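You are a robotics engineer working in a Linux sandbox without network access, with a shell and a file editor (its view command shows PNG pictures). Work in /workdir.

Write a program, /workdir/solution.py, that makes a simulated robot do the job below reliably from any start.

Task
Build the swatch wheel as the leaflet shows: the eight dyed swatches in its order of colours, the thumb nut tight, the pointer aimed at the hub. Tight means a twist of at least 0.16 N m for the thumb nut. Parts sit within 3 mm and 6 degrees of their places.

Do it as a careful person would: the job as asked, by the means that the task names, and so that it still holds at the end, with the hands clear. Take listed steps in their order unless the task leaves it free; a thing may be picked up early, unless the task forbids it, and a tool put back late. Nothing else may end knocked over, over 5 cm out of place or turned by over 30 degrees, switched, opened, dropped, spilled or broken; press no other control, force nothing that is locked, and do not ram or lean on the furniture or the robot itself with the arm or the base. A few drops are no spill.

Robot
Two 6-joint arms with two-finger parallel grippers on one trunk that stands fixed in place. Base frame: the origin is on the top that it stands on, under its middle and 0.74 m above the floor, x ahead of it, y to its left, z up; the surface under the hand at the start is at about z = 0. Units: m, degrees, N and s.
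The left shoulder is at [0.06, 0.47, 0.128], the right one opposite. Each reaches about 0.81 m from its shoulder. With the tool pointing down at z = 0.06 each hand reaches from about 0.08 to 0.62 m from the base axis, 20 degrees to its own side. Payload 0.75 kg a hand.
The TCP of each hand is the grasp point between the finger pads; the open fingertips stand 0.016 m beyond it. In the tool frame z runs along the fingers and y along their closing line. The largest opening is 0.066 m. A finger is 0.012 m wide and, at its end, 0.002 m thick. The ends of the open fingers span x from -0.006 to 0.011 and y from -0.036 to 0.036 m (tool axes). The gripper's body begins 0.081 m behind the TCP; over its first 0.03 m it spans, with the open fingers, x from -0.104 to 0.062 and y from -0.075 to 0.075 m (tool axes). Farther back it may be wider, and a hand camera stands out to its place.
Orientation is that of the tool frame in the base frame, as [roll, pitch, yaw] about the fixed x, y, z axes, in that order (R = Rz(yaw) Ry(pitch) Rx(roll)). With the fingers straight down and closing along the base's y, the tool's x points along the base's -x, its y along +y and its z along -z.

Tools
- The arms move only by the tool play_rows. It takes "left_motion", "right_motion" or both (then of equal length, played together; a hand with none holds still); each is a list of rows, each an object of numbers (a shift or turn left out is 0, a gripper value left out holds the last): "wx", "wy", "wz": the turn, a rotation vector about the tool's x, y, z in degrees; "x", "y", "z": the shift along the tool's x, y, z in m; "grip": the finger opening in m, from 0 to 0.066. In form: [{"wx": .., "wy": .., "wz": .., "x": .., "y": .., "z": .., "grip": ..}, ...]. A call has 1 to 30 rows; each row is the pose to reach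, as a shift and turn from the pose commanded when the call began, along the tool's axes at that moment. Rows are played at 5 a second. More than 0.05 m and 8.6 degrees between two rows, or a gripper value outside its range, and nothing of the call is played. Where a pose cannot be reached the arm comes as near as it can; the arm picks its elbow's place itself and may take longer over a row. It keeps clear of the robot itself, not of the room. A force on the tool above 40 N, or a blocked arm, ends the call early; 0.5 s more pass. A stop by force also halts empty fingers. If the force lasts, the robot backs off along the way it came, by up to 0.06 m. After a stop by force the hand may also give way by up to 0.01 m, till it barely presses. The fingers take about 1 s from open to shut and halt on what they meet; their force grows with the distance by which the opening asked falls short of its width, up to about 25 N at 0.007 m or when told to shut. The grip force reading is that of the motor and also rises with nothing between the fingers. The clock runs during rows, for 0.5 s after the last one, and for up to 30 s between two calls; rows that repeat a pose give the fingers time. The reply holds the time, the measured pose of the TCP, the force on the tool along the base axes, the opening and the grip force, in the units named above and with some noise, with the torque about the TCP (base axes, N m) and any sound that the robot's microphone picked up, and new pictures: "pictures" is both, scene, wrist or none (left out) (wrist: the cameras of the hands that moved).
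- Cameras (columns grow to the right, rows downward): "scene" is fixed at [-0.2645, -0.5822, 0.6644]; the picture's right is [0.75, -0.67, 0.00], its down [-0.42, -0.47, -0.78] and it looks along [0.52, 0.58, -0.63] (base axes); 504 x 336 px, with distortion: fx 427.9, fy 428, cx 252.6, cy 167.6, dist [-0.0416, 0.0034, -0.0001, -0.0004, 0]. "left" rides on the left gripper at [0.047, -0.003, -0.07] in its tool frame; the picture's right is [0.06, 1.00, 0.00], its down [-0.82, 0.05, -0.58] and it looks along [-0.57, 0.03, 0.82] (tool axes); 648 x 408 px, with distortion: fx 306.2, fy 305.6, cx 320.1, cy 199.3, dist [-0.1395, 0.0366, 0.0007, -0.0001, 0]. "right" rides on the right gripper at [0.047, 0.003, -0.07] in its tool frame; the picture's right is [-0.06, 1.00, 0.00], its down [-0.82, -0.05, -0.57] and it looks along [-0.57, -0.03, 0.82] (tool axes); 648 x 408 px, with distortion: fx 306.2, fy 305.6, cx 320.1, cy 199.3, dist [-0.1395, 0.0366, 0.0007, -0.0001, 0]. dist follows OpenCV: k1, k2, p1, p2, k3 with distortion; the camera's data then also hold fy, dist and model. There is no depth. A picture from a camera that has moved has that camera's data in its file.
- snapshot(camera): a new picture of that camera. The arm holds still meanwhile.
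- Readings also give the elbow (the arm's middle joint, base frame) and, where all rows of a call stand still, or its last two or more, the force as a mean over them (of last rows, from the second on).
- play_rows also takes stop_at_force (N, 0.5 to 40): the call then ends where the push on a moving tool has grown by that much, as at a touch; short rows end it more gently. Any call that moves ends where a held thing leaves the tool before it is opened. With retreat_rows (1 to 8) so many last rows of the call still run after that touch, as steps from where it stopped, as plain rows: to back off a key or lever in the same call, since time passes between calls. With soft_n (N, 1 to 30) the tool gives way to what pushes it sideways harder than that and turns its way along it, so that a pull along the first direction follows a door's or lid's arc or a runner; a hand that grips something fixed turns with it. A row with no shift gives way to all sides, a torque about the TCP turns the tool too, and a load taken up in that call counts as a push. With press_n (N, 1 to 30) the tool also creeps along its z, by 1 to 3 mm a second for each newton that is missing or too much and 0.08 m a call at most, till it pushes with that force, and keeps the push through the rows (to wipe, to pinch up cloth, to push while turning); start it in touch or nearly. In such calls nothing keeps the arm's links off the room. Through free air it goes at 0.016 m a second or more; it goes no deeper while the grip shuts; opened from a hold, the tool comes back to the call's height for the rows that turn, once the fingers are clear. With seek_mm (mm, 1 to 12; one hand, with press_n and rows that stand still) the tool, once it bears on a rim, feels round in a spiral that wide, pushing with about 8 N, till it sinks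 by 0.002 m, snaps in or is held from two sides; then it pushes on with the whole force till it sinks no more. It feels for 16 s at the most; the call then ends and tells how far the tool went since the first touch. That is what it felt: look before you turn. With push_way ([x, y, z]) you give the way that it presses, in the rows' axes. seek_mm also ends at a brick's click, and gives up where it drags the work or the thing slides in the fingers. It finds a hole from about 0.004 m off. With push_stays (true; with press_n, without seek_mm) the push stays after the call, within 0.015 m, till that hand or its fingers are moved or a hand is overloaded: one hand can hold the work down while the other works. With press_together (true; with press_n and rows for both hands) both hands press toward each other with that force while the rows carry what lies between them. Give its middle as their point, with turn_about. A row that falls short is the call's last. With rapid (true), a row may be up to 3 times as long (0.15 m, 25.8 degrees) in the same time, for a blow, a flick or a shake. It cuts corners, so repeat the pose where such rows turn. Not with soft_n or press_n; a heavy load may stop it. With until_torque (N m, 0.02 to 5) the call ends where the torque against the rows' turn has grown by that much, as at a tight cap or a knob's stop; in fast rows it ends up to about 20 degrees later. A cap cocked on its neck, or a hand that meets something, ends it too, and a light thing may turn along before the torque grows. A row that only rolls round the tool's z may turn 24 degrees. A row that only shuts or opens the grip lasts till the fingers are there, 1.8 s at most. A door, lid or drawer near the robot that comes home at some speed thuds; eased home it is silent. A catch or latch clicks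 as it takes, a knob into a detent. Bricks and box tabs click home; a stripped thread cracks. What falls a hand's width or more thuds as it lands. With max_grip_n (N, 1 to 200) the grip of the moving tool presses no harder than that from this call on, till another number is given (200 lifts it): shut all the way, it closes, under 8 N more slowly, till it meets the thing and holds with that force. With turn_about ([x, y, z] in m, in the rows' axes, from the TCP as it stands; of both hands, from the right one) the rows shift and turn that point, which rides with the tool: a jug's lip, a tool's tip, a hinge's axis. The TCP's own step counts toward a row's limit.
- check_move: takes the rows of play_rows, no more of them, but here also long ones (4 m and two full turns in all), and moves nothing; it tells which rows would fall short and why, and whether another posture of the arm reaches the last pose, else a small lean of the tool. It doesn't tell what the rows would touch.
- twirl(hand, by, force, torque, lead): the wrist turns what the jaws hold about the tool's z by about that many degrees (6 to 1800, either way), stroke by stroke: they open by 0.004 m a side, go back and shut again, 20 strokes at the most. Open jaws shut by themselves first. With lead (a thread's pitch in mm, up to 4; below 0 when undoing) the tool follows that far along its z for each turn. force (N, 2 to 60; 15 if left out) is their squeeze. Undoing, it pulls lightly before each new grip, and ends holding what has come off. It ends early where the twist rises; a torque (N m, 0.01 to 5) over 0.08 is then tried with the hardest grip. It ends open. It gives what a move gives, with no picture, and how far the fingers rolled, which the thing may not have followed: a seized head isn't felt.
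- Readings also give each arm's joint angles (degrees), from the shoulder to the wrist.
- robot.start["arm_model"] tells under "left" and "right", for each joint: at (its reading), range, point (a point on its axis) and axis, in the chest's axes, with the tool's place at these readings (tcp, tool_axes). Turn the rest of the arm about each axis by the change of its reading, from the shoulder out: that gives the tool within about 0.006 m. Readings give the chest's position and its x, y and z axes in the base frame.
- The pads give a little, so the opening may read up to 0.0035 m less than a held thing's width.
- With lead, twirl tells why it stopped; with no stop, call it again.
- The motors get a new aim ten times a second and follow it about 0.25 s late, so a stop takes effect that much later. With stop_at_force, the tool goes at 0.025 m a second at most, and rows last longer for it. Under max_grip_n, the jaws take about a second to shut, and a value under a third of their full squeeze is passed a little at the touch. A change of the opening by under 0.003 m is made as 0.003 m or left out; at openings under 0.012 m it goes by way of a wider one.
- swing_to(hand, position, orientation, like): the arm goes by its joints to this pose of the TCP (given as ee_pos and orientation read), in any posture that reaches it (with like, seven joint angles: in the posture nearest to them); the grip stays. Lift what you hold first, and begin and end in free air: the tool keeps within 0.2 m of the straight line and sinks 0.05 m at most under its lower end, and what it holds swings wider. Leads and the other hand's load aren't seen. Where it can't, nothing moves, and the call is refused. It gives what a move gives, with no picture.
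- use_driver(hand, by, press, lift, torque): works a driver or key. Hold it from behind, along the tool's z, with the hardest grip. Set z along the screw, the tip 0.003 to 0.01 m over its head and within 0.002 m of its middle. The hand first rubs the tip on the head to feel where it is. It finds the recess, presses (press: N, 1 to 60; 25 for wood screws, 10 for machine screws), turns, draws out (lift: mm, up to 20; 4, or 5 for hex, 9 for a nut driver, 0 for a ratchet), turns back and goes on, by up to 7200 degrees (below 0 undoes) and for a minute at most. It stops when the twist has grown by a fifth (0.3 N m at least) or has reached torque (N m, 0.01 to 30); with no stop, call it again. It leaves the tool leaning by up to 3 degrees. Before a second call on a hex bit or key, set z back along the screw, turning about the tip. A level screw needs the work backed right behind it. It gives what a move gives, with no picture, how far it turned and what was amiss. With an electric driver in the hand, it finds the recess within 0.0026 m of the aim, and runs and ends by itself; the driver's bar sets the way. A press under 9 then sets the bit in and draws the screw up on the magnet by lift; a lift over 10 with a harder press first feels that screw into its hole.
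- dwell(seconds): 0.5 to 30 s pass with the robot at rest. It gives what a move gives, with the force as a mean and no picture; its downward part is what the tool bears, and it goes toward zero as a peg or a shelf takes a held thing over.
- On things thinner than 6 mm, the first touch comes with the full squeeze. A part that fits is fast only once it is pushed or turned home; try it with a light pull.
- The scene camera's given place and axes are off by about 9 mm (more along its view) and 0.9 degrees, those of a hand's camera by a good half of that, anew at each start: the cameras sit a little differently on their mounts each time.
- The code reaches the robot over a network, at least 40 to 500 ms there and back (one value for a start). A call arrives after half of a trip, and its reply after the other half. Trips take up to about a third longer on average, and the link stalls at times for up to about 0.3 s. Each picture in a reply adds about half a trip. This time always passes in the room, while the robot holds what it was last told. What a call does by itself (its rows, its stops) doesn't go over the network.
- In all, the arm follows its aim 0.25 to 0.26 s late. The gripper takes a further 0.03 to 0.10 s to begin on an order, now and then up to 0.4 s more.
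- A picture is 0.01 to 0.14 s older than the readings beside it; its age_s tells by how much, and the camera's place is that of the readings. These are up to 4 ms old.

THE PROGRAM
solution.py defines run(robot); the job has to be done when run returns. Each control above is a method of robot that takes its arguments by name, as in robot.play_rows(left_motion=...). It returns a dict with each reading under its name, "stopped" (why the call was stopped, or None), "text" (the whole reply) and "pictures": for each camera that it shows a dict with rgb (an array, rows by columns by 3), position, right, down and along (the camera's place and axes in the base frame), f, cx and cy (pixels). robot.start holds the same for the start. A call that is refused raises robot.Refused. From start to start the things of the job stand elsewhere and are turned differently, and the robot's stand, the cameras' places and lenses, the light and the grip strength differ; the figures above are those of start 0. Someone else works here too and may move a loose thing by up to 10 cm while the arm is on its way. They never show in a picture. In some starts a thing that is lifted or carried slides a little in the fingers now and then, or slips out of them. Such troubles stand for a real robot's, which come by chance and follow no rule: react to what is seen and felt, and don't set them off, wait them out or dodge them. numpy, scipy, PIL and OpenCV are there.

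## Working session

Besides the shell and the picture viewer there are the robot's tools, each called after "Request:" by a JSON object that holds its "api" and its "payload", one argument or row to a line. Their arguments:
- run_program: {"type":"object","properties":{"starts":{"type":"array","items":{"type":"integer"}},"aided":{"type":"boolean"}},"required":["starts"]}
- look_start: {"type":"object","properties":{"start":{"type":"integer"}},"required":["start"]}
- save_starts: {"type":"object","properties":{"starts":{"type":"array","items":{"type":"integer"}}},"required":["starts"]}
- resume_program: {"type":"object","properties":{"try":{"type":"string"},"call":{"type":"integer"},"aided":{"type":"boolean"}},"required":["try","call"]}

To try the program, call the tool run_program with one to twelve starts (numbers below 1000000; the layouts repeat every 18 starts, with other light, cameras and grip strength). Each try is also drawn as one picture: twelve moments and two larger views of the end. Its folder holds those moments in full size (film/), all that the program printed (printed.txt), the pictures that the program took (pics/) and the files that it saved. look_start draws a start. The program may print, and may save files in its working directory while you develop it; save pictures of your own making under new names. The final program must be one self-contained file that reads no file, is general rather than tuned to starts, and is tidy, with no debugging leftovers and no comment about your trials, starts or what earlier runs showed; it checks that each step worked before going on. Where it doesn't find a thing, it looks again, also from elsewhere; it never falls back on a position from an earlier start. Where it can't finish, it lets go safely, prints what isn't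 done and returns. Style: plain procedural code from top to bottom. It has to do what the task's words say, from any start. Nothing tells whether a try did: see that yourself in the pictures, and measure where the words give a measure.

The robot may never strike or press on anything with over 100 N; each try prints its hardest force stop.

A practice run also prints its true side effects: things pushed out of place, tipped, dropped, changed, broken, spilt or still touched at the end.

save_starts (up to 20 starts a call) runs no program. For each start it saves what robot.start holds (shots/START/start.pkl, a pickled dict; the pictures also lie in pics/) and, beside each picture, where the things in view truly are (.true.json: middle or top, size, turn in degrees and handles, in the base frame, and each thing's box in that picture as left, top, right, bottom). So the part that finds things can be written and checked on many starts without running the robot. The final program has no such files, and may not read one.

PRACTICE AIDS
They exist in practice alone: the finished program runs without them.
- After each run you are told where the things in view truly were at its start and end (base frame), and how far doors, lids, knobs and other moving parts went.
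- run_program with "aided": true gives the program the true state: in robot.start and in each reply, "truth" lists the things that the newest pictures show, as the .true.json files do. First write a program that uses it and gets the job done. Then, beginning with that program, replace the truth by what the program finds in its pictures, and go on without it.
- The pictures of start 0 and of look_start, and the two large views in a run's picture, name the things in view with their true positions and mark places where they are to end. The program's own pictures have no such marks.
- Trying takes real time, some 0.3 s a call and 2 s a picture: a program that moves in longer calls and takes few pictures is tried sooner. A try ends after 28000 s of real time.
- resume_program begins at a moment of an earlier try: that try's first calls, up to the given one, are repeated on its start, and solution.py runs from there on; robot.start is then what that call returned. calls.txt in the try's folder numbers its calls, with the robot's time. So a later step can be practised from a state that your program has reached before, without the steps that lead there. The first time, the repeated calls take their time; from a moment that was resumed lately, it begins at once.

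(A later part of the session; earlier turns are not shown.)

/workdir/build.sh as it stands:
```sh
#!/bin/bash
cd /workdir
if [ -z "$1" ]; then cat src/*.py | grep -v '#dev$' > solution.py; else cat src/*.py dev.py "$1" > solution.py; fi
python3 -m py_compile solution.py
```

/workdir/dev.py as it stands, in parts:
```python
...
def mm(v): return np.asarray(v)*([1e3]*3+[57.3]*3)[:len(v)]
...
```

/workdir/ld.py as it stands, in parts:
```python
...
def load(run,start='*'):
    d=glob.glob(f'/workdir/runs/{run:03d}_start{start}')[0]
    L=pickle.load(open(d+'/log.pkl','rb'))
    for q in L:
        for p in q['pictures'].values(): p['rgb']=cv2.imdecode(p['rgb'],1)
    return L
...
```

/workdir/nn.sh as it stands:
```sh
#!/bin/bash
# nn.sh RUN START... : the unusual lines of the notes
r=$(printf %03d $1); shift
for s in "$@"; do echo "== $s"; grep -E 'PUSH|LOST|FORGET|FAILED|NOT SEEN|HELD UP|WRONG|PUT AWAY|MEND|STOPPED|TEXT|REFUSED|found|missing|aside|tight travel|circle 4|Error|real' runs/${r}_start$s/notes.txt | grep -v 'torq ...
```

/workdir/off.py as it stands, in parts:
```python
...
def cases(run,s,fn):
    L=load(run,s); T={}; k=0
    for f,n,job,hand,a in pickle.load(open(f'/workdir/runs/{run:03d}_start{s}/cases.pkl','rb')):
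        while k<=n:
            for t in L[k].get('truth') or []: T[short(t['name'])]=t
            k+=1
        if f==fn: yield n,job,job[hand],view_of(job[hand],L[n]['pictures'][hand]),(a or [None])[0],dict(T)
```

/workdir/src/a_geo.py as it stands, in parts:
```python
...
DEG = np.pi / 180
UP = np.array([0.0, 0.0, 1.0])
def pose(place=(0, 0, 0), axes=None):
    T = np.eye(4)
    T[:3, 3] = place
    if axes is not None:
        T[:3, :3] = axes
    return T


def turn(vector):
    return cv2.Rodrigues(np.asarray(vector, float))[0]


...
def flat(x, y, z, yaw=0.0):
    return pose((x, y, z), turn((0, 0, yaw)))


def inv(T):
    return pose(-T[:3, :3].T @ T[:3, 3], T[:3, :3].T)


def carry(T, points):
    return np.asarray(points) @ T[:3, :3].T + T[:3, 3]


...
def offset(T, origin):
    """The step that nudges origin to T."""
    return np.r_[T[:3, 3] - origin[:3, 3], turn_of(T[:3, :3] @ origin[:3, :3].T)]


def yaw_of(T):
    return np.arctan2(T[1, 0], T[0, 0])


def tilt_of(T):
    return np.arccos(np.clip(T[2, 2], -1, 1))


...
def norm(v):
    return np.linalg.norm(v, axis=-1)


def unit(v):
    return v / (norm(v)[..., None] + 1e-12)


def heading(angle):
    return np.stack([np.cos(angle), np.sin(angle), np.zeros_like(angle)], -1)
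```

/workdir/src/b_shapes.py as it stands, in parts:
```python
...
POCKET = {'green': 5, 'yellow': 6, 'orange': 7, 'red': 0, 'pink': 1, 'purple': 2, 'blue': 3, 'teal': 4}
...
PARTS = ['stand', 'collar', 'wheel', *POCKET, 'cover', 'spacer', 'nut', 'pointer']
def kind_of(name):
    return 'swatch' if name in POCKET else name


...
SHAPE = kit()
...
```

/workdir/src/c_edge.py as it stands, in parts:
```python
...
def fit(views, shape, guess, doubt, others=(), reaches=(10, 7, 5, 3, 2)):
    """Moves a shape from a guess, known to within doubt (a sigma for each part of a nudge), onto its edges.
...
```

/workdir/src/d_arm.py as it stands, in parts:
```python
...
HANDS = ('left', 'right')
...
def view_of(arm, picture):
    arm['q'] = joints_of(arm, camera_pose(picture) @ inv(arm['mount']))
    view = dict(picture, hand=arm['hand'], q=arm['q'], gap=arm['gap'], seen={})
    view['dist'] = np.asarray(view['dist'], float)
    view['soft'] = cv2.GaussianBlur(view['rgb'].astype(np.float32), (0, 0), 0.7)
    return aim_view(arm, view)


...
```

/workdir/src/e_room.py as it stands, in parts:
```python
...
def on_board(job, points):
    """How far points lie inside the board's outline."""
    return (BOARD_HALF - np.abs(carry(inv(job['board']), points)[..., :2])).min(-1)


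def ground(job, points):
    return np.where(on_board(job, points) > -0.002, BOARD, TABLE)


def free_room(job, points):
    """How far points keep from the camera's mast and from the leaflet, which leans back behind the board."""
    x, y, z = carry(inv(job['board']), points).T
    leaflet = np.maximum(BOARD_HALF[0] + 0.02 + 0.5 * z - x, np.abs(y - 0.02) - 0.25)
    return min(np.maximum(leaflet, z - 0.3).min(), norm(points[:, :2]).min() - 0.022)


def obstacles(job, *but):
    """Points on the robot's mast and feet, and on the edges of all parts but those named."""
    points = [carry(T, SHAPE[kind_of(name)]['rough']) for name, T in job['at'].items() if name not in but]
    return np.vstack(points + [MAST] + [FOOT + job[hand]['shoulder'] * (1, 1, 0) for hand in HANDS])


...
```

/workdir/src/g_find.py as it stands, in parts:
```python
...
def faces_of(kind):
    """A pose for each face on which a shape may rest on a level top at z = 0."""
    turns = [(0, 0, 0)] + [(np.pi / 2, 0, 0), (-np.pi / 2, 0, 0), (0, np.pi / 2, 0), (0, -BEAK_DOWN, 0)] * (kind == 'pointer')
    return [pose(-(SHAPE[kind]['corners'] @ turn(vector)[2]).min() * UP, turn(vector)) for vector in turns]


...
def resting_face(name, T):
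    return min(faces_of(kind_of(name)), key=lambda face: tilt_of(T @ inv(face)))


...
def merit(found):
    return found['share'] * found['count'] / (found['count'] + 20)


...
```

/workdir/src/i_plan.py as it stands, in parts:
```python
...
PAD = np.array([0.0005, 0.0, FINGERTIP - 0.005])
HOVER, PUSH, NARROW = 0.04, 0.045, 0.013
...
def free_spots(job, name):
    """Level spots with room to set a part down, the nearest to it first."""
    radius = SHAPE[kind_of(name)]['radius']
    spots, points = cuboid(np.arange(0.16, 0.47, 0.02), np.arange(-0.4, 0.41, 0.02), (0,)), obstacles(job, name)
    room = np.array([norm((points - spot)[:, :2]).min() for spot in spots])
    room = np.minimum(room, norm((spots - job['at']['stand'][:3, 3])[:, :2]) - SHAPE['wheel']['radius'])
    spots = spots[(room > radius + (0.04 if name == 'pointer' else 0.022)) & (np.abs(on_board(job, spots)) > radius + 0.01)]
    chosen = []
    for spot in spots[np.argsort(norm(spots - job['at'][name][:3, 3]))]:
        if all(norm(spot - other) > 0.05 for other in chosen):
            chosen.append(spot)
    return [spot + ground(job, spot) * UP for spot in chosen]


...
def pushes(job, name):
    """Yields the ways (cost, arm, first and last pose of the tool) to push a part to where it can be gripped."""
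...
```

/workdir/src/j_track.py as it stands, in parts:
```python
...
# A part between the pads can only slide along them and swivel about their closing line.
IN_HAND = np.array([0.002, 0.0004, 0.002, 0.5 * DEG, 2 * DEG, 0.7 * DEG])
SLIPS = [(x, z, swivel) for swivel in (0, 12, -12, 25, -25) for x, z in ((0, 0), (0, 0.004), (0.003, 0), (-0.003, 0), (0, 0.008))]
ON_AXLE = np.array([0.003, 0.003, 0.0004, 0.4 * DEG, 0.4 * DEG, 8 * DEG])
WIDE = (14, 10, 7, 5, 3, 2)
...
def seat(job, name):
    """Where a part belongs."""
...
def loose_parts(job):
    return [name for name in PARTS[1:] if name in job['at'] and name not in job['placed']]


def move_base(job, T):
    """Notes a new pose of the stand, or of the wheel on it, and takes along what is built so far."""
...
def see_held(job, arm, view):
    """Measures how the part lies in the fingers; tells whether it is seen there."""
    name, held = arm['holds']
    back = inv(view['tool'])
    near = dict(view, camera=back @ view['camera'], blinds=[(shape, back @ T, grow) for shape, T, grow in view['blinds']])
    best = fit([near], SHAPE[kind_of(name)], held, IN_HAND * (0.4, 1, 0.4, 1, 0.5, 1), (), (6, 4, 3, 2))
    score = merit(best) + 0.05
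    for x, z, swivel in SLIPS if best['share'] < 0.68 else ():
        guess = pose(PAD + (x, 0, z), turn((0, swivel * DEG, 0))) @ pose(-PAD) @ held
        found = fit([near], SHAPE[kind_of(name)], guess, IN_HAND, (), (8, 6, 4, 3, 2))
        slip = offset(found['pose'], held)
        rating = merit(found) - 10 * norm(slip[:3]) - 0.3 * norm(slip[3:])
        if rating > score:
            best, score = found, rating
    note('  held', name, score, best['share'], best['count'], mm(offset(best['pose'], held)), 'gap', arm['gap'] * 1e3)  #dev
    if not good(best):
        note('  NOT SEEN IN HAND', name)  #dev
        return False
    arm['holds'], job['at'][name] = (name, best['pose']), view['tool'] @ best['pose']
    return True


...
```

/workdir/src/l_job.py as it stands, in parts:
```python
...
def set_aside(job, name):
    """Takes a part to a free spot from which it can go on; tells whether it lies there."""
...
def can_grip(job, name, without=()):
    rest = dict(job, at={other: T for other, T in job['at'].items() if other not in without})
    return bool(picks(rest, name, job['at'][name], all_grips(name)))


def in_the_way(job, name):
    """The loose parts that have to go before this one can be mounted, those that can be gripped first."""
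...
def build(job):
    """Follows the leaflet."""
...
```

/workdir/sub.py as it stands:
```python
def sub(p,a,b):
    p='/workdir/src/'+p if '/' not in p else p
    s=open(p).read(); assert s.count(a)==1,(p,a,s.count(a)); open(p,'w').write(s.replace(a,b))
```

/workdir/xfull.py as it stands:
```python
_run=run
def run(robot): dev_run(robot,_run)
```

```bash
cd /workdir; cat > t41.py <<'EOF'
exec(open('off.py').read())
def note(*a): pass
import os
out=[]
for d in sorted(_g.glob('runs/02[14567]_start*')):
    if not os.path.exists(d+'/cases.pkl'): continue
    C=pickle.load(open(d+'/cases.pkl','rb')); L=pickle.load(open(d+'/log.pkl','rb'))
    for f,n,job,hand,a in C:
        if f!='see_held' or not job[hand]['holds']: continue
        arm=job[hand]; p=dict(L[n]['pictures'][hand]); p['rgb']=cv2.imdecode(p['rgb'],1); view=view_of(arm,p)
        name,held=arm['holds']; back=inv(view['tool'])
        near=dict(view,camera=back@view['camera'],blinds=[(sh,back@T,g) for sh,T,g in view['blinds']])
        t=fit([near],SHAPE[kind_of(name)],held,IN_HAND*(0.4,1,0.4,1,0.5,1),(),(6,4,3,2))
        if t['share']<0.7:
            near.pop('soft'); near['png']=L[n]['pictures'][hand]['rgb']; near.pop('rgb'); out.append((d[5:],n,name,held,near,t['share']))
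pickle.dump(out,open('tmp/slips.pkl','wb')); print(len(out))
EOF
python3 t41.py; cat > t42.py <<'EOF'
exec(open('off.py').read())
for d,n,name,held,near,sh in pickle.load(open('tmp/slips.pkl','rb')):
    if name not in POCKET: continue
    near['rgb']=cv2.imdecode(near['png'],1); near['soft']=cv2.GaussianBlur(near['rgb'].astype(np.float32),(0,0),0.7); o=[]
    for doubt,reaches in ((IN_HAND,(8,6,4,3,2)),(np.array([.003,.0006,.002,1*DEG,3*DEG,3*DEG]),(8,6,4,3,2,2))):
        fs=[fit([near],SHAPE['swatch'],pose(PAD+(x,0,z),turn((0,sw*DEG,0)))@pose(-PAD)@held,doubt,(),reaches) for x,z,sw in SLIPS[:15]]
        f=max(fs,key=lambda f:merit(f)-10*norm(offset(f['pose'],held)[:3])-.3*norm(offset(f['pose'],held)[3:])); o.append(f"{f['share']:.2f} {mm(offset(f['pose'],held)).round(1)}")
    print(d,n,name,f'{sh:.2f}',*o)
EOF
python3 t42.py
```

```text
106
021_start1 224 purple 0.70 0.82 [-0.3  0.   0.3  0.2 -0.3  0. ] 0.77 [ 0.8 -0.1 -0.8 -0.3  0.7  0.3]
021_start10 154 orange 0.33 0.81 [-3.3  0.   0.3 -0.   1.9 -1.2] 0.86 [-3.3  0.1  0.3 -0.2  1.7 -1.3]
021_start10 243 blue 0.68 0.75 [ 0.7 -0.  -1.1 -0.1 -1.2  0. ] 0.72 [ 0.5 -0.2 -1.2  1.   2.9  0.4]
021_start6 146 yellow 0.43 0.72 [-2.8 -0.1  0.4  0.2  1.5  1.3] 0.76 [-2.2 -0.1 -0.4 -0.3  3.7  1.4]
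021_start6 216 pink 0.42 0.75 [-3.  -0.1  0.5  0.2  1.4  1.4] 0.84 [-2.5 -0.1 -0.2 -0.3  3.3  1.5]
021_start6 296 teal 0.39 0.73 [-3.5 -0.1  0.3  0.2  2.3  1.3] 0.79 [-2.8 -0.1 -0.7 -0.5  5.3  1.7]
021_start7 119 yellow 0.51 0.84 [-2.7 -0.   0.2 -0.   1.4 -0.6] 0.86 [-2.7 -0.   0.2  0.1  1.8 -0.8]
021_start7 191 pink 0.30 0.73 [-3.9 -0.1  0.7  0.2  2.1  1.1] 0.78 [-2.9 -0.2 -0.8 -0.4  5.8  1.1]
024_start11 128 yellow 0.39 0.81 [-3.1 -0.   0.2  0.   1.7 -1. ] 0.84 [-2.7 -0.  -0.3  1.1  3.8 -0.9]
024_start11 205 pink 0.37 0.73 [-2.9 -0.1  0.4 -0.1  0.5  1.2] 0.82 [-2.5 -0.  -0.2 -1.   3.2  1. ]
024_start14 170 red 0.47 0.86 [-3.5  0.  -0.1  0.   1.9 -1. ] 0.86 [-3.3 -0.  -0.3  0.9  3.6 -0.6]
024_start8 171 orange 0.65 0.73 [-0.5  0.7 -1.7  0.   0.4 -0.6] 0.73 [-0.6  0.7 -1.5 -0.1  0.1 -1.2]
024_start8 173 orange 0.67 0.88 [-1.5 -0.5  0.8  0.4  6.3  0.1] 0.92 [-1.5 -0.6  0.8  1.   6.3  0.4]
024_start8 188 red 0.38 0.78 [-2.6 -0.1  0.1 -0.1  1.3 -0.9] 0.85 [-1.8  0.2 -1.   0.9  5.5 -0.2]
024_start8 190 red 0.68 0.69 [-0.1  0.   0.1 -0.1 -0.2 -0.1] 0.74 [-0.4 -0.2  0.1  0.7  2.4  0.2]
024_start8 215 pink 0.53 0.70 [-1.8 -0.3 -1.1 -0.1  1.7  0.9] 0.68 [-1.9 -0.4 -1.   0.2  1.5  1.1]
024_start9 107 green 0.40 0.73 [-4.6  0.   0.9  0.2  2.7  1.3] 0.74 [-4.2  0.   0.4 -0.1  4.1  1.3]
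024_start9 181 red 0.37 0.71 [-4.5 -0.1  0.7 -0.2  3.  -1.2] 0.74 [-4.6  0.   0.9 -0.6  2.6 -1.5]
025_start24 135 yellow 0.46 0.80 [-2.3 -0.1 -0.4 -0.5  5.3  0.6] 0.83 [-2.4 -0.1 -0.4 -0.9  5.   0.7]
025_start28 130 yellow 0.32 0.78 [-3.9 -0.1  0.4 -0.   2.  -1.1] 0.81 [-3.4  0.1 -0.2  0.9  4.3 -0.9]
025_start28 241 purple 0.64 0.74 [-0.2  0.   0.3  0.1 -0.1  0. ] 0.78 [ 0.1  0.1 -0.2 -0.4  1.6 -0.1]
025_start28 257 blue 0.70 0.70 [-0.  -0.3 -0.4 -0.   0.3  0. ] 0.75 [ 0.3 -0.2 -0.8  0.9  2.2  0.4]
025_start4 183 red 0.49 0.68 [-1.5  0.9 -2.1  0.3 -1.  -0.8] 0.82 [-4.2 -0.1 -0.2  0.4  4.3 -1.2]
025_start4 205 pink 0.46 0.69 [-1.9  0.1 -0.4 -0.1 -0.4  0.5] 0.80 [-1.3 -0.7 -3.1  0.3 -0.5  0.8]
025_start4 207 pink 0.56 0.78 [-1.  -0.1 -1.5 -0.3  7.   0.7] 0.86 [-1.1 -0.1 -1.5 -0.4  6.5  1. ]
026_start101 239 blue 0.70 0.74 [ 0.4  0.  -0.5  0.1 -0.8  0. ] 0.74 [ 0.3  0.  -0.4  0.3 -1.   0.1]
026_start102 208 pink 0.37 0.73 [-3.6  0.   0.5  0.1  1.6  1.1] 0.79 [-2.9 -0.1 -0.6 -0.9  5.   0.9]
026_start105 215 pink 0.41 0.78 [-3.1 -0.   0.4  0.1  1.8  1.1] 0.83 [-3.  -0.   0.2  0.2  2.4  1.4]
026_start105 254 blue 0.69 0.69 [ 0.2 -0.4  0.3  0.2 -0.7 -0.2] 0.72 [ 0.7 -0.2 -0.4  1.2  2.5  0.3]
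027_start106 103 green 0.28 0.63 [-3.7  0.4 -1.   0.1  1.5 -0.8] 0.69 [-3.5  0.5 -1.  -0.1  1.8 -1.1]
027_start106 125 yellow 0.53 0.77 [-2.4 -0.1  0.2 -0.1  1.6 -0.8] 0.87 [-2.2 -0.1 -0.3  0.7  3.8 -0.6]
027_start106 147 orange 0.52 0.76 [-2.5 -0.   0.4  0.1  0.1  0.8] 0.81 [-1.7 -0.1 -0.5 -0.5  3.1  0.6]
027_start106 178 red 0.39 0.72 [-3.3  0.5 -1.1  0.   2.3 -0.9] 0.72 [-3.3  0.5 -1.1 -0.3  2.4 -1.1]
027_start106 264 blue 0.68 0.96 [-2.4 -0.2 -0.1  0.6  4.4 -0.5] 0.97 [-2.4 -0.3 -0.1  1.1  4.4 -0.4]
027_start118 150 orange 0.36 0.75 [-2.8  0.1  0.4 -0.1  1.6 -1. ] 0.85 [-2.8  0.1  0.5 -0.5  1.4 -1.2]
027_start118 237 purple 0.53 0.74 [ 1.2 -1.1 -2.4 -0.2 -1.2  0.3] 0.75 [ 1.2 -1.1 -2.5 -0.1 -1.2  0.3]
027_start118 248 purple 0.67 0.76 [-4.2  0.6  1.5  0.1 -0.4  0.7] 0.77 [-4.3  0.6  1.5  0.2 -0.8  0.9]
027_start118 258 purple 0.60 0.86 [-4.7  0.9  2.7  0.  -3.2  0.5] 0.86 [-4.8  0.9  2.8  0.4 -3.8  0.8]
027_start123 186 red 0.69 0.70 [ 0.3  0.1 -0.2  0.   0.3  0. ] 0.70 [-0.1 -0.   0.3 -0.4 -0.5  0.1]
027_start123 237 purple 0.28 0.87 [-2.2  0.1 -1.3  0.  -0.2 -0.5] 0.90 [-2.1  0.1 -1.4 -0.3  0.3 -0.7]
```

```bash
cd /workdir; cat > t43.py <<'EOF'
exec(open('off.py').read())
NEWS=[(x,z,sw) for sw in (0,5,-5,12,-12,25,-25) for x,z in ((0,0),(0,.004),(.003,0),(-.003,0),(0,.008))]
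NEW=np.array([.003,.0004,.002,.8*DEG,3*DEG,1.2*DEG]); k=0
for d,n,name,held,near,sh in pickle.load(open('tmp/slips.pkl','rb')):
    if sh>=.68: continue
    near['rgb']=cv2.imdecode(near['png'],1); near['soft']=cv2.GaussianBlur(near['rgb'].astype(np.float32),(0,0),0.7); o=[]; S=SHAPE[kind_of(name)]
    t=fit([near],S,held,IN_HAND*(0.4,1,0.4,1,0.5,1),(),(6,4,3,2))
    for doubt,reaches,slips,w in ((IN_HAND,(8,6,4,3,2),SLIPS,0),(NEW,(8,6,4,3,2,2),NEWS,80)):
        h=pose((0,-held[1,3]*(w>0),0))@held
        fs=[fit([near],S,pose(PAD+(x,0,z),turn((0,sw*DEG,0)))@pose(-PAD)@h,doubt,(),reaches) for x,z,sw in slips]
        rate=lambda f:merit(f)-10*norm(offset(f['pose'],held)[:3])-.3*norm(offset(f['pose'],held)[3:])-w*abs(f['pose'][1,3])+.05*(f is t)
        f=max(fs+[t],key=rate); o.append(f)
    dd=mm(offset(o[0]['pose'],o[1]['pose'])); k+=1
    if norm(dd[:3])>1.3 or norm(dd[3:])>4 or o[1]['share']<o[0]['share']-.03: print(d[1:].replace('_start',' '),n,name,f'{sh:.2f} y{held[1,3]*1e3:.1f}',*[f"{f['share']:.2f} {mm(offset(f['pose'],held)).round(1)}" for f in o])
print(k)
EOF
python3 t43.py
```

```text
21 10 455 pointer 0.56 y-0.0 0.82 [-2.6 -0.2  0.4 -0.3 -0.8  0.6] 0.83 [-1.4 -0.1  2.8 -0.4  1.2  0.5]
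21 3 550 pointer 0.66 y0.1 0.66 [-1.4  0.  -0.4 -0.   0.7  0.1] 0.85 [ 0.  -0.  -2.1  0.2  7.6 -0.2]
21 6 486 pointer 0.54 y-0.0 0.54 [ 0.3 -0.1  0.1 -0.3 -0.8 -0.2] 0.82 [ -4.3   0.1 -11.9   0.4 -10.   -0.6]
21 7 191 pink 0.30 y0.1 0.73 [-3.9 -0.1  0.7  0.2  2.1  1.1] 0.78 [-2.9 -0.1 -0.8 -0.3  5.8  1. ]
21 7 500 pointer 0.55 y-0.0 0.87 [ 2.7  0.3 -1.3  0.8  1.  -1.1] 0.93 [ 0.9  0.2 -4.8  1.2 -2.  -1.1]
21 7 524 pointer 0.64 y0.0 0.71 [-0.4  0.4 -1.3 -0.2 -1.2  0.3] 0.64 [-0.4  0.4 -0.4 -0.1 -0.7  0.3]
24 8 171 orange 0.65 y0.0 0.73 [-0.5  0.7 -1.7  0.   0.4 -0.6] 0.75 [-2.1 -0.  -0.5  0.8  6.1 -0.4]
25 28 241 purple 0.64 y0.2 0.74 [-0.2  0.   0.3  0.1 -0.1  0. ] 0.78 [ 0.7 -0.1 -0.7 -0.5  1.5  0. ]
25 4 183 red 0.49 y-0.2 0.68 [-1.5  0.9 -2.1  0.3 -1.  -0.8] 0.84 [-4.2 -0.  -0.2  0.3  4.3 -1.2]
25 4 205 pink 0.46 y0.0 0.69 [-1.9  0.1 -0.4 -0.1 -0.4  0.5] 0.86 [-1.5 -0.5 -2.8  0.  -1.2  0.9]
26 100 452 pointer 0.50 y0.1 0.50 [ 0.5  0.2  0.1 -0.2  0.2  0.1] 0.66 [ 4.2  0.2 -1.1 -0.2  6.  -0. ]
26 100 487 pointer 0.26 y0.0 0.26 [-0.1  0.1  0.   0.1  0.1 -0. ] 0.53 [-5.3  0.  -3.2  0.1 -6.5  0.1]
27 118 237 purple 0.53 y0.2 0.74 [ 1.2 -1.1 -2.4 -0.2 -1.2  0.3] 0.75 [-2.1 -0.2  0.7  0.4  1.5  1. ]
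84
```

```bash
cd /workdir; cat > tmp_e.py <<'EOF'
from sub import sub
sub('j_track.py', '''IN_HAND = np.array([0.002, 0.0004, 0.002, 0.5 * DEG, 2 * DEG, 0.7 * DEG])
SLIPS = [(x, z, swivel) for swivel in (0, 12, -12, 25, -25) for x, z in ((0, 0), (0, 0.004), (0.003, 0), (-0.003, 0), (0, 0.008))]
''', '''HELD = np.array([0.0008, 0.0004, 0.0008, 0.5 * DEG, 1 * DEG, 0.7 * DEG])
SLIPPED = np.array([0.003, 0.0004, 0.002, 0.8 * DEG, 3 * DEG, 1.2 * DEG])
SLIPS = [(x, z, swivel) for swivel in (0, 5, -5, 12, -12, 25, -25)
         for x, z in ((0, 0), (0, 0.004), (0.003, 0), (-0.003, 0), (0, 0.008))]
''')
sub('j_track.py', '''    best = fit([near], SHAPE[kind_of(name)], held, IN_HAND * (0.4, 1, 0.4, 1, 0.5, 1), (), (6, 4, 3, 2))
    score = merit(best) + 0.05
    for x, z, swivel in SLIPS if best['share'] < 0.68 else ():
        guess = pose(PAD + (x, 0, z), turn((0, swivel * DEG, 0))) @ pose(-PAD) @ held
        found = fit([near], SHAPE[kind_of(name)], guess, IN_HAND, (), (8, 6, 4, 3, 2))
        slip = offset(found['pose'], held)
        rating = merit(found) - 10 * norm(slip[:3]) - 0.3 * norm(slip[3:])
''', '''    best = fit([near], SHAPE[kind_of(name)], held, HELD, (), (6, 4, 3, 2))
    score = merit(best) + 0.05 - 80 * abs(best['pose'][1, 3])
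    for x, z, swivel in SLIPS if best['share'] < 0.68 else ():
        guess = pose(PAD + (x, -held[1, 3], z), turn((0, swivel * DEG, 0))) @ pose(-PAD) @ held
        found = fit([near], SHAPE[kind_of(name)], guess, SLIPPED, (), (8, 6, 4, 3, 2, 2))
        slip = offset(found['pose'], held)
        rating = merit(found) - 10 * norm(slip[:3]) - 0.3 * norm(slip[3:]) - 80 * abs(found['pose'][1, 3])
''')
EOF
python3 tmp_e.py; ./build.sh xfull.py; grep -c IN_HAND solution.py
```

```text
0
```

Request:
{"api": "run_program", "payload": {
  "starts": [108,109,110,112,113,116],
  "aided": false
}}

```text
start 108: the program ran to its end; ended at 891 s after 448 calls; force stops 0; side effects: none; picture: runs/028_start108/film.png
truly, at the start (base frame, m): wheel stand middle [0.335, 0.038, 0.057], turned -90.0 degrees; bearing collar middle [0.256, 0.263, 0.019], turned 47.0 degrees; ribbed wheel middle [0.356, 0.432, 0.021], turned -107.0 degrees; red swatch middle [0.347, -0.213, 0.018], turned 167.0 degrees; orange swatch middle [0.206, -0.095, 0.016], turned -160.0 degrees; yellow swatch middle [0.45, -0.22, 0.018], turned -15.0 degrees; green swatch middle [0.205, -0.322, 0.016], turned -25.0 degrees; teal swatch middle [0.355, -0.125, 0.018], turned 175.0 degrees; blue swatch middle [0.487, -0.111, 0.018], turned 7.0 degrees; purple swatch middle [0.26, -0.22, 0.018], turned 165.0 degrees; pink swatch middle [0.383, -0.326, 0.018], turned 26.0 degrees; hub cover middle [0.353, 0.227, 0.018], turned -76.0 degrees; hub spacer middle [0.479, -0.031, 0.014], turned -114.0 degrees; pointer post middle [0.489, -0.34, 0.043], turned -38.0 degrees; thumb nut middle [0.454, 0.04, 0.018], turned 5.0 degrees; swatch board middle [0.365, 0.06, 0.005], turned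 -90.0 degrees
truly, at the end (base frame, m): wheel stand middle [0.335, 0.039, 0.057], turned -90.0 degrees; ribbed wheel middle [0.335, 0.072, 0.057], turned 136.0 degrees; red swatch middle [0.336, 0.009, 0.06], turned -90.0 degrees; orange swatch middle [0.291, 0.027, 0.06], turned -135.0 degrees; yellow swatch middle [0.272, 0.071, 0.06], turned -180.0 degrees; green swatch middle [0.29, 0.115, 0.06], turned 136.0 degrees; teal swatch middle [0.334, 0.134, 0.06], turned 91.0 degrees; blue swatch middle [0.379, 0.116, 0.06], turned 46.0 degrees; purple swatch middle [0.399, 0.072, 0.06], turned 1.0 degrees; pink swatch middle [0.379, 0.028, 0.06], turned -44.0 degrees; hub cover middle [0.335, 0.071, 0.079], turned -56.0 degrees; hub spacer middle [0.335, 0.071, 0.093], turned -123.0 degrees; pointer post middle [0.335, -0.032, 0.051], turned -90.0 degrees; thumb nut middle [0.335, 0.071, 0.107], turned -128.0 degrees
The swatch wheel is built.

start 109: the program ran to its end; ended at 920 s after 434 calls; force stops 0; side effects: none; picture: runs/028_start109/film.png
truly, at the start (base frame, m): wheel stand middle [0.285, -0.012, 0.057], turned -90.0 degrees; bearing collar middle [0.116, -0.139, 0.01], turned -57.0 degrees; ribbed wheel middle [0.268, 0.397, 0.021], turned 28.0 degrees; red swatch middle [0.305, -0.27, 0.018], turned 0.0 degrees; orange swatch middle [0.21, -0.175, 0.018], turned -170.0 degrees; yellow swatch middle [0.4, -0.27, 0.018], turned -15.0 degrees; green swatch middle [0.191, -0.373, 0.018], turned -73.0 degrees; teal swatch middle [0.305, -0.175, 0.018], turned 175.0 degrees; blue swatch middle [0.423, -0.15, 0.018], turned 12.0 degrees; purple swatch middle [0.21, -0.27, 0.018], turned 165.0 degrees; pink swatch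 middle [0.319, -0.373, 0.018], turned -117.0 degrees; hub cover middle [0.421, 0.2, 0.018], turned 11.0 degrees; hub spacer middle [0.418, 0.041, 0.014], turned -123.0 degrees; pointer post middle [0.445, -0.391, 0.043], turned 178.0 degrees; thumb nut middle [0.444, -0.055, 0.018], turned 77.0 degrees; swatch board middle [0.315, 0.01, 0.005], turned -90.0 degrees
truly, at the end (base frame, m): wheel stand middle [0.284, -0.011, 0.057], turned -90.0 degrees; ribbed wheel middle [0.284, 0.022, 0.057], turned -89.0 degrees; red swatch middle [0.285, -0.042, 0.06], turned -90.0 degrees; orange swatch middle [0.241, -0.023, 0.06], turned -134.0 degrees; yellow swatch middle [0.222, 0.021, 0.06], turned -180.0 degrees; green swatch middle [0.24, 0.066, 0.06], turned 136.0 degrees; teal swatch middle [0.284, 0.085, 0.06], turned 91.0 degrees; blue swatch middle [0.328, 0.067, 0.06], turned 45.0 degrees; purple swatch middle [0.347, 0.022, 0.06], turned 1.0 degrees; pink swatch middle [0.329, -0.022, 0.06], turned -44.0 degrees; hub cover middle [0.284, 0.022, 0.079], turned 44.0 degrees; hub spacer middle [0.285, 0.021, 0.093], turned -12.0 degrees; pointer post middle [0.284, -0.082, 0.051], turned -90.0 degrees; thumb nut middle [0.285, 0.021, 0.107], turned -18.0 degrees
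The swatch wheel is built.

start 110: the program ran to its end; ended at 933 s after 470 calls; force stops 0; side effects: none; picture: runs/028_start110/film.png
truly, at the start (base frame, m): wheel stand middle [0.311, 0.042, 0.057], turned -98.0 degrees; bearing collar middle [0.175, 0.272, 0.01], turned 123.0 degrees; ribbed wheel middle [0.34, 0.412, 0.021], turned 95.0 degrees; red swatch middle [0.355, -0.22, 0.018], turned 0.0 degrees; orange swatch middle [0.26, -0.125, 0.018], turned -170.0 degrees; yellow swatch middle [0.517, -0.247, 0.018], turned 73.0 degrees; green swatch middle [0.21, -0.359, 0.017], turned 129.0 degrees; teal swatch middle [0.355, -0.125, 0.018], turned 175.0 degrees; blue swatch middle [0.45, -0.125, 0.018], turned -5.0 degrees; purple swatch middle [0.238, -0.258, 0.018], turned -26.0 degrees; pink swatch middle [0.326, -0.308, 0.018], turned 84.0 degrees; hub cover middle [0.46, 0.21, 0.018], turned -90.0 degrees; hub spacer middle [0.43, -0.031, 0.014], turned 69.0 degrees; pointer post middle [0.402, -0.357, 0.043], turned 94.0 degrees; thumb nut middle [0.452, 0.037, 0.018], turned 87.0 degrees; swatch board middle [0.365, 0.06, 0.005], turned -90.0 degrees
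truly, at the end (base frame, m): wheel stand middle [0.311, 0.042, 0.057], turned -99.0 degrees; ribbed wheel middle [0.316, 0.074, 0.057], turned -8.0 degrees; red swatch middle [0.308, 0.011, 0.06], turned -98.0 degrees; orange swatch middle [0.267, 0.036, 0.06], turned -143.0 degrees; yellow swatch middle [0.255, 0.083, 0.06], turned 172.0 degrees; green swatch middle [0.279, 0.124, 0.06], turned 127.0 degrees; teal swatch middle [0.325, 0.136, 0.06], turned 82.0 degrees; blue swatch middle [0.367, 0.112, 0.06], turned 37.0 degrees; purple swatch middle [0.379, 0.065, 0.06], turned -9.0 degrees; pink swatch middle [0.354, 0.024, 0.06], turned -53.0 degrees; hub cover middle [0.316, 0.074, 0.079], turned -52.0 degrees; hub spacer middle [0.316, 0.074, 0.093], turned 80.0 degrees; pointer post middle [0.301, -0.028, 0.051], turned -99.0 degrees; thumb nut middle [0.316, 0.074, 0.107], turned -23.0 degrees
The swatch wheel is built.

start 112: the program ran to its end; ended at 964 s after 470 calls; force stops 0; side effects: none; picture: runs/028_start112/film.png
truly, at the start (base frame, m): wheel stand middle [0.335, 0.038, 0.057], turned -90.0 degrees; bearing collar middle [0.208, 0.102, 0.017], turned -103.0 degrees; ribbed wheel middle [0.343, 0.448, 0.021], turned 28.0 degrees; red swatch middle [0.355, -0.22, 0.018], turned 0.0 degrees; orange swatch middle [0.246, -0.119, 0.018], turned 23.0 degrees; yellow swatch middle [0.45, -0.22, 0.018], turned -15.0 degrees; green swatch middle [0.199, -0.348, 0.015], turned -78.0 degrees; teal swatch middle [0.338, -0.11, 0.018], turned 89.0 degrees; blue swatch middle [0.472, -0.093, 0.018], turned 145.0 degrees; purple swatch middle [0.225, -0.218, 0.018], turned 120.0 degrees; pink swatch middle [0.388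, -0.376, 0.016], turned 160.0 degrees; hub cover middle [0.46, 0.21, 0.018], turned -90.0 degrees; hub spacer middle [0.474, 0.119, 0.014], turned 6.0 degrees; pointer post middle [0.415, -0.295, 0.043], turned 115.0 degrees; thumb nut middle [0.456, 0.033, 0.018], turned 94.0 degrees; swatch board middle [0.365, 0.06, 0.005], turned -90.0 degrees
truly, at the end (base frame, m): wheel stand middle [0.334, 0.041, 0.057], turned -90.0 degrees; ribbed wheel middle [0.333, 0.073, 0.057], turned -88.0 degrees; red swatch middle [0.335, 0.009, 0.06], turned -89.0 degrees; orange swatch middle [0.289, 0.027, 0.06], turned -134.0 degrees; yellow swatch middle [0.271, 0.071, 0.06], turned -178.0 degrees; green swatch middle [0.287, 0.116, 0.06], turned 137.0 degrees; teal swatch middle [0.331, 0.136, 0.06], turned 92.0 degrees; blue swatch middle [0.377, 0.119, 0.06], turned 46.0 degrees; purple swatch middle [0.396, 0.075, 0.06], turned 1.0 degrees; pink swatch middle [0.379, 0.029, 0.06], turned -43.0 degrees; hub cover middle [0.334, 0.072, 0.079], turned -54.0 degrees; hub spacer middle [0.334, 0.072, 0.093], turned 103.0 degrees; pointer post middle [0.334, -0.031, 0.051], turned -89.0 degrees; thumb nut middle [0.334, 0.073, 0.107], turned -25.0 degrees
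The swatch wheel is built.

start 113: the program ran to its end; ended at 1032 s after 498 calls; force stops 0; side effects: none; picture: runs/028_start113/film.png
truly, at the start (base frame, m): wheel stand middle [0.31, 0.058, 0.057], turned -95.0 degrees; bearing collar middle [0.228, 0.214, 0.019], turned -137.0 degrees; ribbed wheel middle [0.314, 0.385, 0.021], turned 104.0 degrees; red swatch middle [0.355, -0.22, 0.018], turned 0.0 degrees; orange swatch middle [0.243, -0.124, 0.018], turned 112.0 degrees; yellow swatch middle [0.484, -0.248, 0.018], turned 100.0 degrees; green swatch middle [0.196, -0.331, 0.014], turned 35.0 degrees; teal swatch middle [0.355, -0.125, 0.018], turned 175.0 degrees; blue swatch middle [0.466, -0.11, 0.018], turned 45.0 degrees; purple swatch middle [0.203, -0.231, 0.015], turned 54.0 degrees; pink swatch middle [0.372, -0.329, 0.018], turned -149.0 degrees; hub cover middle [0.46, 0.21, 0.018], turned -90.0 degrees; hub spacer middle [0.424, 0.06, 0.014], turned -140.0 degrees; pointer post middle [0.487, -0.353, 0.043], turned -88.0 degrees; thumb nut middle [0.463, -0.019, 0.018], turned 163.0 degrees; swatch board middle [0.365, 0.06, 0.005], turned -90.0 degrees
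truly, at the end (base frame, m): wheel stand middle [0.31, 0.059, 0.057], turned -95.0 degrees; ribbed wheel middle [0.313, 0.091, 0.057], turned -5.0 degrees; red swatch middle [0.308, 0.028, 0.06], turned -95.0 degrees; orange swatch middle [0.264, 0.05, 0.06], turned -140.0 degrees; yellow swatch middle [0.25, 0.096, 0.06], turned 176.0 degrees; green swatch middle [0.272, 0.139, 0.06], turned 131.0 degrees; teal swatch middle [0.318, 0.154, 0.06], turned 85.0 degrees; blue swatch middle [0.361, 0.132, 0.06], turned 40.0 degrees; purple swatch middle [0.375, 0.086, 0.06], turned -4.0 degrees; pink swatch middle [0.353, 0.043, 0.06], turned -50.0 degrees; hub cover middle [0.313, 0.091, 0.079], turned -62.0 degrees; hub spacer middle [0.313, 0.09, 0.093], turned 92.0 degrees; pointer post middle [0.303, -0.012, 0.051], turned -95.0 degrees; thumb nut middle [0.313, 0.091, 0.107], turned 134.0 degrees
The swatch wheel is built.

start 116: the program ran to its end; ended at 904 s after 489 calls; force stops 0; side effects: none; picture: runs/028_start116/film.png
truly, at the start (base frame, m): wheel stand middle [0.335, 0.038, 0.057], turned -90.0 degrees; bearing collar middle [0.161, 0.242, 0.01], turned -48.0 degrees; ribbed wheel middle [0.32, 0.44, 0.021], turned -78.0 degrees; red swatch middle [0.355, -0.22, 0.018], turned 0.0 degrees; orange swatch middle [0.197, -0.11, 0.014], turned -76.0 degrees; yellow swatch middle [0.45, -0.22, 0.018], turned -15.0 degrees; green swatch middle [0.26, -0.315, 0.018], turned 10.0 degrees; teal swatch middle [0.381, -0.129, 0.018], turned 113.0 degrees; blue swatch middle [0.481, -0.1, 0.018], turned 143.0 degrees; purple swatch middle [0.26, -0.22, 0.018], turned 165.0 degrees; pink swatch middle [0.372, -0.32,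 0.018], turned 73.0 degrees; hub cover middle [0.432, 0.234, 0.018], turned -50.0 degrees; hub spacer middle [0.437, 0.093, 0.014], turned 19.0 degrees; pointer post middle [0.48, -0.319, 0.043], turned 158.0 degrees; thumb nut middle [0.49, -0.011, 0.018], turned 152.0 degrees; swatch board middle [0.365, 0.06, 0.005], turned -90.0 degrees
truly, at the end (base frame, m): wheel stand middle [0.335, 0.039, 0.057], turned -90.0 degrees; ribbed wheel middle [0.335, 0.07, 0.057], turned 179.0 degrees; red swatch middle [0.334, 0.008, 0.06], turned -90.0 degrees; orange swatch middle [0.29, 0.026, 0.06], turned -136.0 degrees; yellow swatch middle [0.271, 0.071, 0.06], turned 179.0 degrees; green swatch middle [0.291, 0.115, 0.06], turned 134.0 degrees; teal swatch middle [0.336, 0.134, 0.06], turned 90.0 degrees; blue swatch middle [0.38, 0.114, 0.06], turned 44.0 degrees; purple swatch middle [0.398, 0.07, 0.06], turned 0.0 degrees; pink swatch middle [0.379, 0.025, 0.06], turned -45.0 degrees; hub cover middle [0.335, 0.071, 0.079], turned -96.0 degrees; hub spacer middle [0.335, 0.071, 0.093], turned 44.0 degrees; pointer post middle [0.334, -0.033, 0.051], turned -89.0 degrees; thumb nut middle [0.335, 0.071, 0.107], turned -74.0 degrees
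The swatch wheel is built.
```

```bash
cd /workdir; W=120 ./nn.sh 28 108 109 110 112 113 116 | grep -v real;  for d in runs/028_*; do echo -n "${d:5} "; grep twist $d/notes.txt | tail -6 | awk '{printf "%4.0f:%5.2f ", $4,$5; i=$6; g=$7} END{print " idle",i,"gap",g}'; done
```

```text
== 108
[253 508s]     circle 4.00 [ 0.29  0.15  0.48 -0.05 -0.01  0.1 ]
== 109
[223 474s] FAILED TRY purple
== 110
== 112
[98 251s]   FORGET green
[98 251s] FAILED TRY green
[100 254s] found green None [ 133.25 -300.68   -7.2 ] 10.12
== 113
[71 195s] set aside spacer [440. 120.   9.]
[362 733s] set aside nut [260. -80.   9.]
== 116
[77 184s] set aside spacer [340. 220.   9.]
[352 638s] set aside nut [180.   0.   0.]
028_start108 -118: 0.22 -114: 0.25 -110: 0.22 -106: 0.23 -102: 0.07  -93: 0.33  idle 0.06 gap 30.00
028_start109  160: 0.06  160:-0.01  160: 0.04 -126: 0.18 -122: 0.26 -118: 0.29  idle 0.05 gap 30.20
028_start110  159: 0.07  159: 0.02 -118: 0.18 -114: 0.21 -110: 0.26 -106: 0.36  idle 0.06 gap 30.20
028_start112 -129: 0.21 -125: 0.22 -121: 0.14 -117: 0.04 -112: 0.27 -108: 0.35  idle 0.04 gap 30.00
028_start113  160: 0.06  160: 0.02 -126: 0.18 -122: 0.18 -118: 0.27 -114: 0.31  idle 0.06 gap 30.20
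028_start116  160: 0.03  160:-0.03 -126: 0.17 -123: 0.18 -119: 0.27 -115: 0.34  idle 0.06 gap 30.10
```

```bash
cd /workdir; cat t13.py; python3 - <<'EOF'
import json,glob,numpy as np
R={}
for s in range(18):
    T={}
    for f in glob.glob(f'/workdir/shots/{s}/pics/*.true.json'):
        d=json.load(open(f)); d=d if isinstance(d,list) else d.get('things',d)
        for t in d: T[t['name']]=t
    for n,t in T.items(): R.setdefault(n,[]).append(t['centre'][:2]+[t['yaw']])
for n,v in R.items():
    v=np.array(v); print(n,len(v),v.min(0),v.max(0))
print(np.array(R['wheel stand']).tolist())
EOF
```

```text
exec(open('off.py').read())
J=pickle.load(open('tmp/jobs.pkl','rb'))
o=[]
def note(*a): pass
def say_truth(n): pass
def checkpoint(*a): pass
def pick(job,arm,name,G):
    global LAST; LAST=(name,G); T=job['at'][name]@G; o.append(f"{name[:3]}:{arm['hand'][0]}{np.arccos(-T[2,2])/DEG:.0f}"); return True
def set_down(job,arm,P): job['at'][LAST[0]]=P; o[-1]+=f'>aside{P[:2,3]}t{tilt_of(P)/DEG:.0f}'; return True
def insert(job,arm): job['at'][LAST[0]]=seat(job,LAST[0]); return True
def turn_wheel(job,yaw): move_base(job,flat(*job['at']['wheel'][:3,3],yaw)); o.append('TURN')
def take_stock(job): pass
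def check_and_mend(*a): pass
def screw_down(job): return True
def looks_at(*a): return ()
for s in map(int,sys.argv[1:]):
    job=J[s]; o=[]; job['tried']=[]; job['last seen']={}; job['placed']=[]; job.pop('wheel yaw',0); t=time.time()
    for h in HANDS: job[h]['holds']=None
    try: build(job)
    except Trouble as e: o.append(f'TROUBLE {e}')
    print(s,' '.join(o),f'{time.time()-t:.0f}s',flush=True)
wheel stand 18 [ 2.76e-01 -1.20e-02 -9.80e+01] [ 0.335  0.091 88.   ]
bearing collar 17 [ 1.16e-01 -1.39e-01 -1.63e+02] [  0.256   0.272 152.   ]
ribbed wheel 18 [   0.268    0.36  -131.   ] [  0.381   0.448 129.   ]
red swatch 18 [  0.291  -0.32  -68.   ] [  0.384  -0.202 171.   ]
orange swatch 18 [ 1.02e-01 -1.83e-01 -1.71e+02] [ 2.60e-01 -5.10e-02  1.23e+02]
yellow swatch 18 [   0.4     -0.297 -108.   ] [  0.523  -0.18  169.   ]
green swatch 18 [  0.191  -0.404 -78.   ] [  0.265  -0.3   176.   ]
teal swatch 18 [   0.305   -0.175 -110.   ] [ 3.81e-01 -1.10e-01  1.76e+02]
blue swatch 18 [   0.4     -0.175 -127.   ] [ 4.87e-01 -6.60e-02  1.45e+02]
purple swatch 18 [ 1.25e-01 -3.15e-01 -1.75e+02] [  0.26   -0.183 166.   ]
pink swatch 18 [   0.316   -0.416 -149.   ] [  0.388  -0.306 160.   ]
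hub cover 17 [  0.353   0.16  -91.   ] [ 0.46   0.234 95.   ]
hub spacer 17 [ 3.57e-01 -9.20e-02 -1.53e+02] [  0.501   0.229 117.   ]
pointer post 18 [   0.371   -0.468 -174.   ] [  0.538  -0.283 179.   ]
thumb nut 18 [ 4.10e-01 -8.00e-02 -1.14e+02] [5.02e-01 4.00e-02 1.75e+02]
swatch board 16 [ 3.15e-01  1.00e-02 -9.10e+01] [ 3.65e-01  7.30e-02 -8.90e+01]
swatch leaflet 1 [ 6.3e-01  8.3e-02 -9.1e+01] [ 6.3e-01  8.3e-02 -9.1e+01]
[[0.335, 0.038, -90.0], [0.285, -0.012, -90.0], [0.311, 0.042, -98.0], [0.335, 0.038, -90.0], [0.335, 0.038, -90.0], [0.31, 0.058, -95.0], [0.276, 0.091, 88.0], [0.328, 0.047, -91.0], [0.335, 0.038, -90.0], [0.335, 0.038, -90.0], [0.285, -0.012, -90.0], [0.335, 0.038, -90.0], [0.335, 0.038, -90.0], [0.335, 0.038, -90.0], [0.335, 0.038, -90.0], [0.335, -0.012, -90.0], [0.335, 0.038, -90.0], [0.332, 0.051, -89.0]]
```

```bash
cd /workdir; cat > t44.py <<'EOF'
# random layouts / displaced parts through the planner with mocked hands: t44.py mode first last
exec(open('off.py').read())
import copy
JOBS={}
for d in sorted(_g.glob('runs/02[4-8]_start*/ck_survey.pkl')):
    j=pickle.load(open(d,'rb'))
    if len(j['at'])==15: JOBS[int(d.split('start')[1].split('/')[0])%18]=j
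def note(*a): pass
def say_truth(n): pass
def checkpoint(*a): pass
def pick(job,arm,name,G):
    global LAST; LAST=(name,G); return True
def set_down(job,arm,P): job['at'][LAST[0]]=P; o.append(f'{LAST[0]}>aside'); return True
def insert(job,arm): job['at'][LAST[0]]=seat(job,LAST[0]); return True
def turn_wheel(job,yaw,tol): move_base(job,flat(*job['at']['wheel'][:3,3],yaw))
def push(job,name):
    cost,arm,first,last=min(pushes(job,name),key=lambda w:w[0],default=(np.inf,None,None,None)); o.append(f'PUSH{name}' if arm else f'nopush')
    if arm is None: return False
    job['at'][name]=pose(PUSH*unit((last-first)[:3,3]))@job['at'][name]; return True
def take_stock(job): pass
def check_and_mend(*a): pass
def screw_down(job): return True
def looks_at(*a): return ()
def shift(job,name,rng,most,least=0,spin=True):
    for _ in range(300):
        T=job['at'][name]; face=resting_face(name,T) if not(name=='pointer' and spin) or rng.random()<.6 else faces_of('pointer')[rng.integers(1,4)]
        p=T[:3,3]+heading(rng.uniform(0,7))*rng.uniform(least,most); yaw=rng.uniform(0,7) if spin else yaw_of(T@inv(face))
        P=flat(*p[:2],0,yaw)@face; c=carry(P,SHAPE[kind_of(name)]['rough']); P=pose(ground(job,c.mean(0))*UP)@P
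        if name in('stand','wheel') and on_board(job,p)<(.07 if name=='stand' else .02): continue
        if ground(job,c.mean(0))==0 and on_board(job,c).max()>0: continue
        pts=obstacles(job,name)
        if norm((pts[:,None]-c[::3])[...,:2]).min()>.008 and norm((pts-c.mean(0))[:,:2]).min()>SHAPE[kind_of(name)]['radius']*.7 and free_room(job,c)>0.005 and p[0]>.03 and all(norm((c.mean(0)-job[h]['shoulder'])[:2])>.12 for h in HANDS) and all(norm((c.mean(0)-job['at'][n][:3,3])[:2])>r for n,r in(('wheel',.1),('stand',.075)) if n!=name):
            job['at'][name]=P; return
mode=sys.argv[1]
for k in range(int(sys.argv[2]),int(sys.argv[3])):
    rng=np.random.default_rng(k); lay=sorted(JOBS)[k%len(JOBS)]; job=copy.deepcopy(JOBS[lay]); o=[]; t=time.time()
    if mode=='move':
        for name in rng.choice(PARTS[1:],4,replace=False): shift(job,name,rng,.1,.08,False)
    else:
        for name in PARTS: shift(job,name,rng,.05,0,name!='stand' or rng.random()<.4)
    start=copy.deepcopy(job)
    try: build(job); print(mode,k,'L',lay,'ok',' '.join(o),flush=True)
    except Trouble as e:
        n=[n for n in PARTS[1:] if n not in job['placed']][0]; T=job['at'][n]
        print(mode,k,'L',lay,'TROUBLE',n,mm(T[:3,3]).round(),f'yaw {yaw_of(T)/DEG:.0f} tilt {tilt_of(T)/DEG:.0f} stand',mm(job['at']['stand'][:2,3]).round(),f"{yaw_of(job['at']['stand'])/DEG:.0f}",' '.join(o[:6]),flush=True)
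        pickle.dump((start,job),open(f'tmp/fail_{mode}{k}.pkl','wb'))
EOF
(OMP_NUM_THREADS=1 timeout 560 python3 t44.py move 0 54 > tmp/move.txt 2>&1 &) ; OMP_NUM_THREADS=1 timeout 560 python3 t44.py new 0 54 > tmp/new.txt 2>&1; sleep 5; grep -c " ok" tmp/move.txt tmp/new.txt; grep -v " ok" tmp/move.txt tmp/new.txt | cut -c1-200
```

```text
tmp/move.txt:54
tmp/new.txt:52
tmp/new.txt:new 27 L 9 TROUBLE yellow [ 559. -274.    0.] yaw 121 tilt 0 stand [328.  73.] -90 nut>aside pointer>aside pointer>aside pointer>aside pointer>aside pointer>aside
```

```bash
cd /workdir; tail -2 tmp/new.txt; cat > t45.py <<'EOF'
exec(open('t44.py').read().split("mode=sys.argv")[0])
start,job=pickle.load(open(f'tmp/fail_{sys.argv[1]}.pkl','rb')); name=sys.argv[2]; o=[]
for n in loose_parts(job): print(n,mm(start['at'][n][:3,3]).round(),mm(job['at'][n][:3,3]).round(),round(tilt_of(job['at'][n])/DEG))
print(can_grip(job,name),[(n,can_grip(job,name,[n])) for n in loose_parts(job) if n!=name],in_the_way(job,name))
for i in range(3):
    b=in_the_way(job,name)
    if b: print(b,set_aside(job,b[0]),mm(job['at'][b[0]][:3,3]).round())
EOF
python3 t45.py new27 yellow
```

```text
new 51 L 15 ok cover>aside nut>aside pointer>aside pointer>aside
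new 52 L 16 ok nut>aside pointer>aside
yellow [ 559. -274.    0.] [ 559. -274.    0.] 0
orange [ 225. -104.    9.] [ 225. -104.    9.] 0
red [ 367. -237.    9.] [ 367. -237.    9.] 0
pink [ 351. -317.    9.] [ 351. -317.    9.] 0
purple [ 230. -244.    9.] [ 230. -244.    9.] 0
blue [ 494. -130.    9.] [ 494. -130.    9.] 0
teal [ 332. -125.    9.] [ 332. -125.    9.] 0
cover [476. 221.   9.] [476. 221.   9.] 0
spacer [494.  77.   9.] [494.  77.   9.] 0
nut [419.  33.   9.] [400. 260.   9.] 0
pointer [ 508. -346.    9.] [ 460. -320.    9.] 0
False [('orange', False), ('red', False), ('pink', False), ('purple', False), ('blue', False), ('teal', False), ('cover', False), ('spacer', False), ('nut', False), ('pointer', True)] ['pointer']
['pointer'] True [ 460. -320.    9.]
['pointer'] True [ 460. -320.    9.]
['pointer'] True [ 460. -320.    9.]
```

```bash
cd /workdir; cat > tmp_e.py <<'EOF'
from sub import sub
sub('i_plan.py', '''    """Level spots with room to set a part down, the nearest to it first."""
''', '''    """Level spots with room to set a part down, well away from one that goes before it; the nearest to it first."""
''')
sub('i_plan.py', '''    chosen = []
    for spot in spots[np.argsort''', '''    first = next(iter(loose_parts(job)), name)
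    if first != name:
        spots = spots[norm((spots - job['at'][first][:3, 3])[:, :2]) > 0.15]
    chosen = []
    for spot in spots[np.argsort''')
EOF
python3 tmp_e.py; python3 t45.py new27 yellow | tail -3; (OMP_NUM_THREADS=1 timeout 570 python3 t44.py move 54 154 > tmp/move.txt 2>&1 &) ; OMP_NUM_THREADS=1 timeout 560 python3 t44.py new 54 154 > tmp/new.txt 2>&1; sleep 5; grep -c " ok" tmp/move.txt tmp/new.txt; grep -v " ok" tmp/move.txt tmp/new.txt | cut -c1-200
```

```text
pointer [ 508. -346.    9.] [ 460. -320.    9.] 0
False [('orange', False), ('red', False), ('pink', False), ('purple', False), ('blue', False), ('teal', False), ('cover', False), ('spacer', False), ('nut', False), ('pointer', True)] ['pointer']
['pointer'] True [160. -20.   0.]
tmp/move.txt:64
tmp/new.txt:48
```

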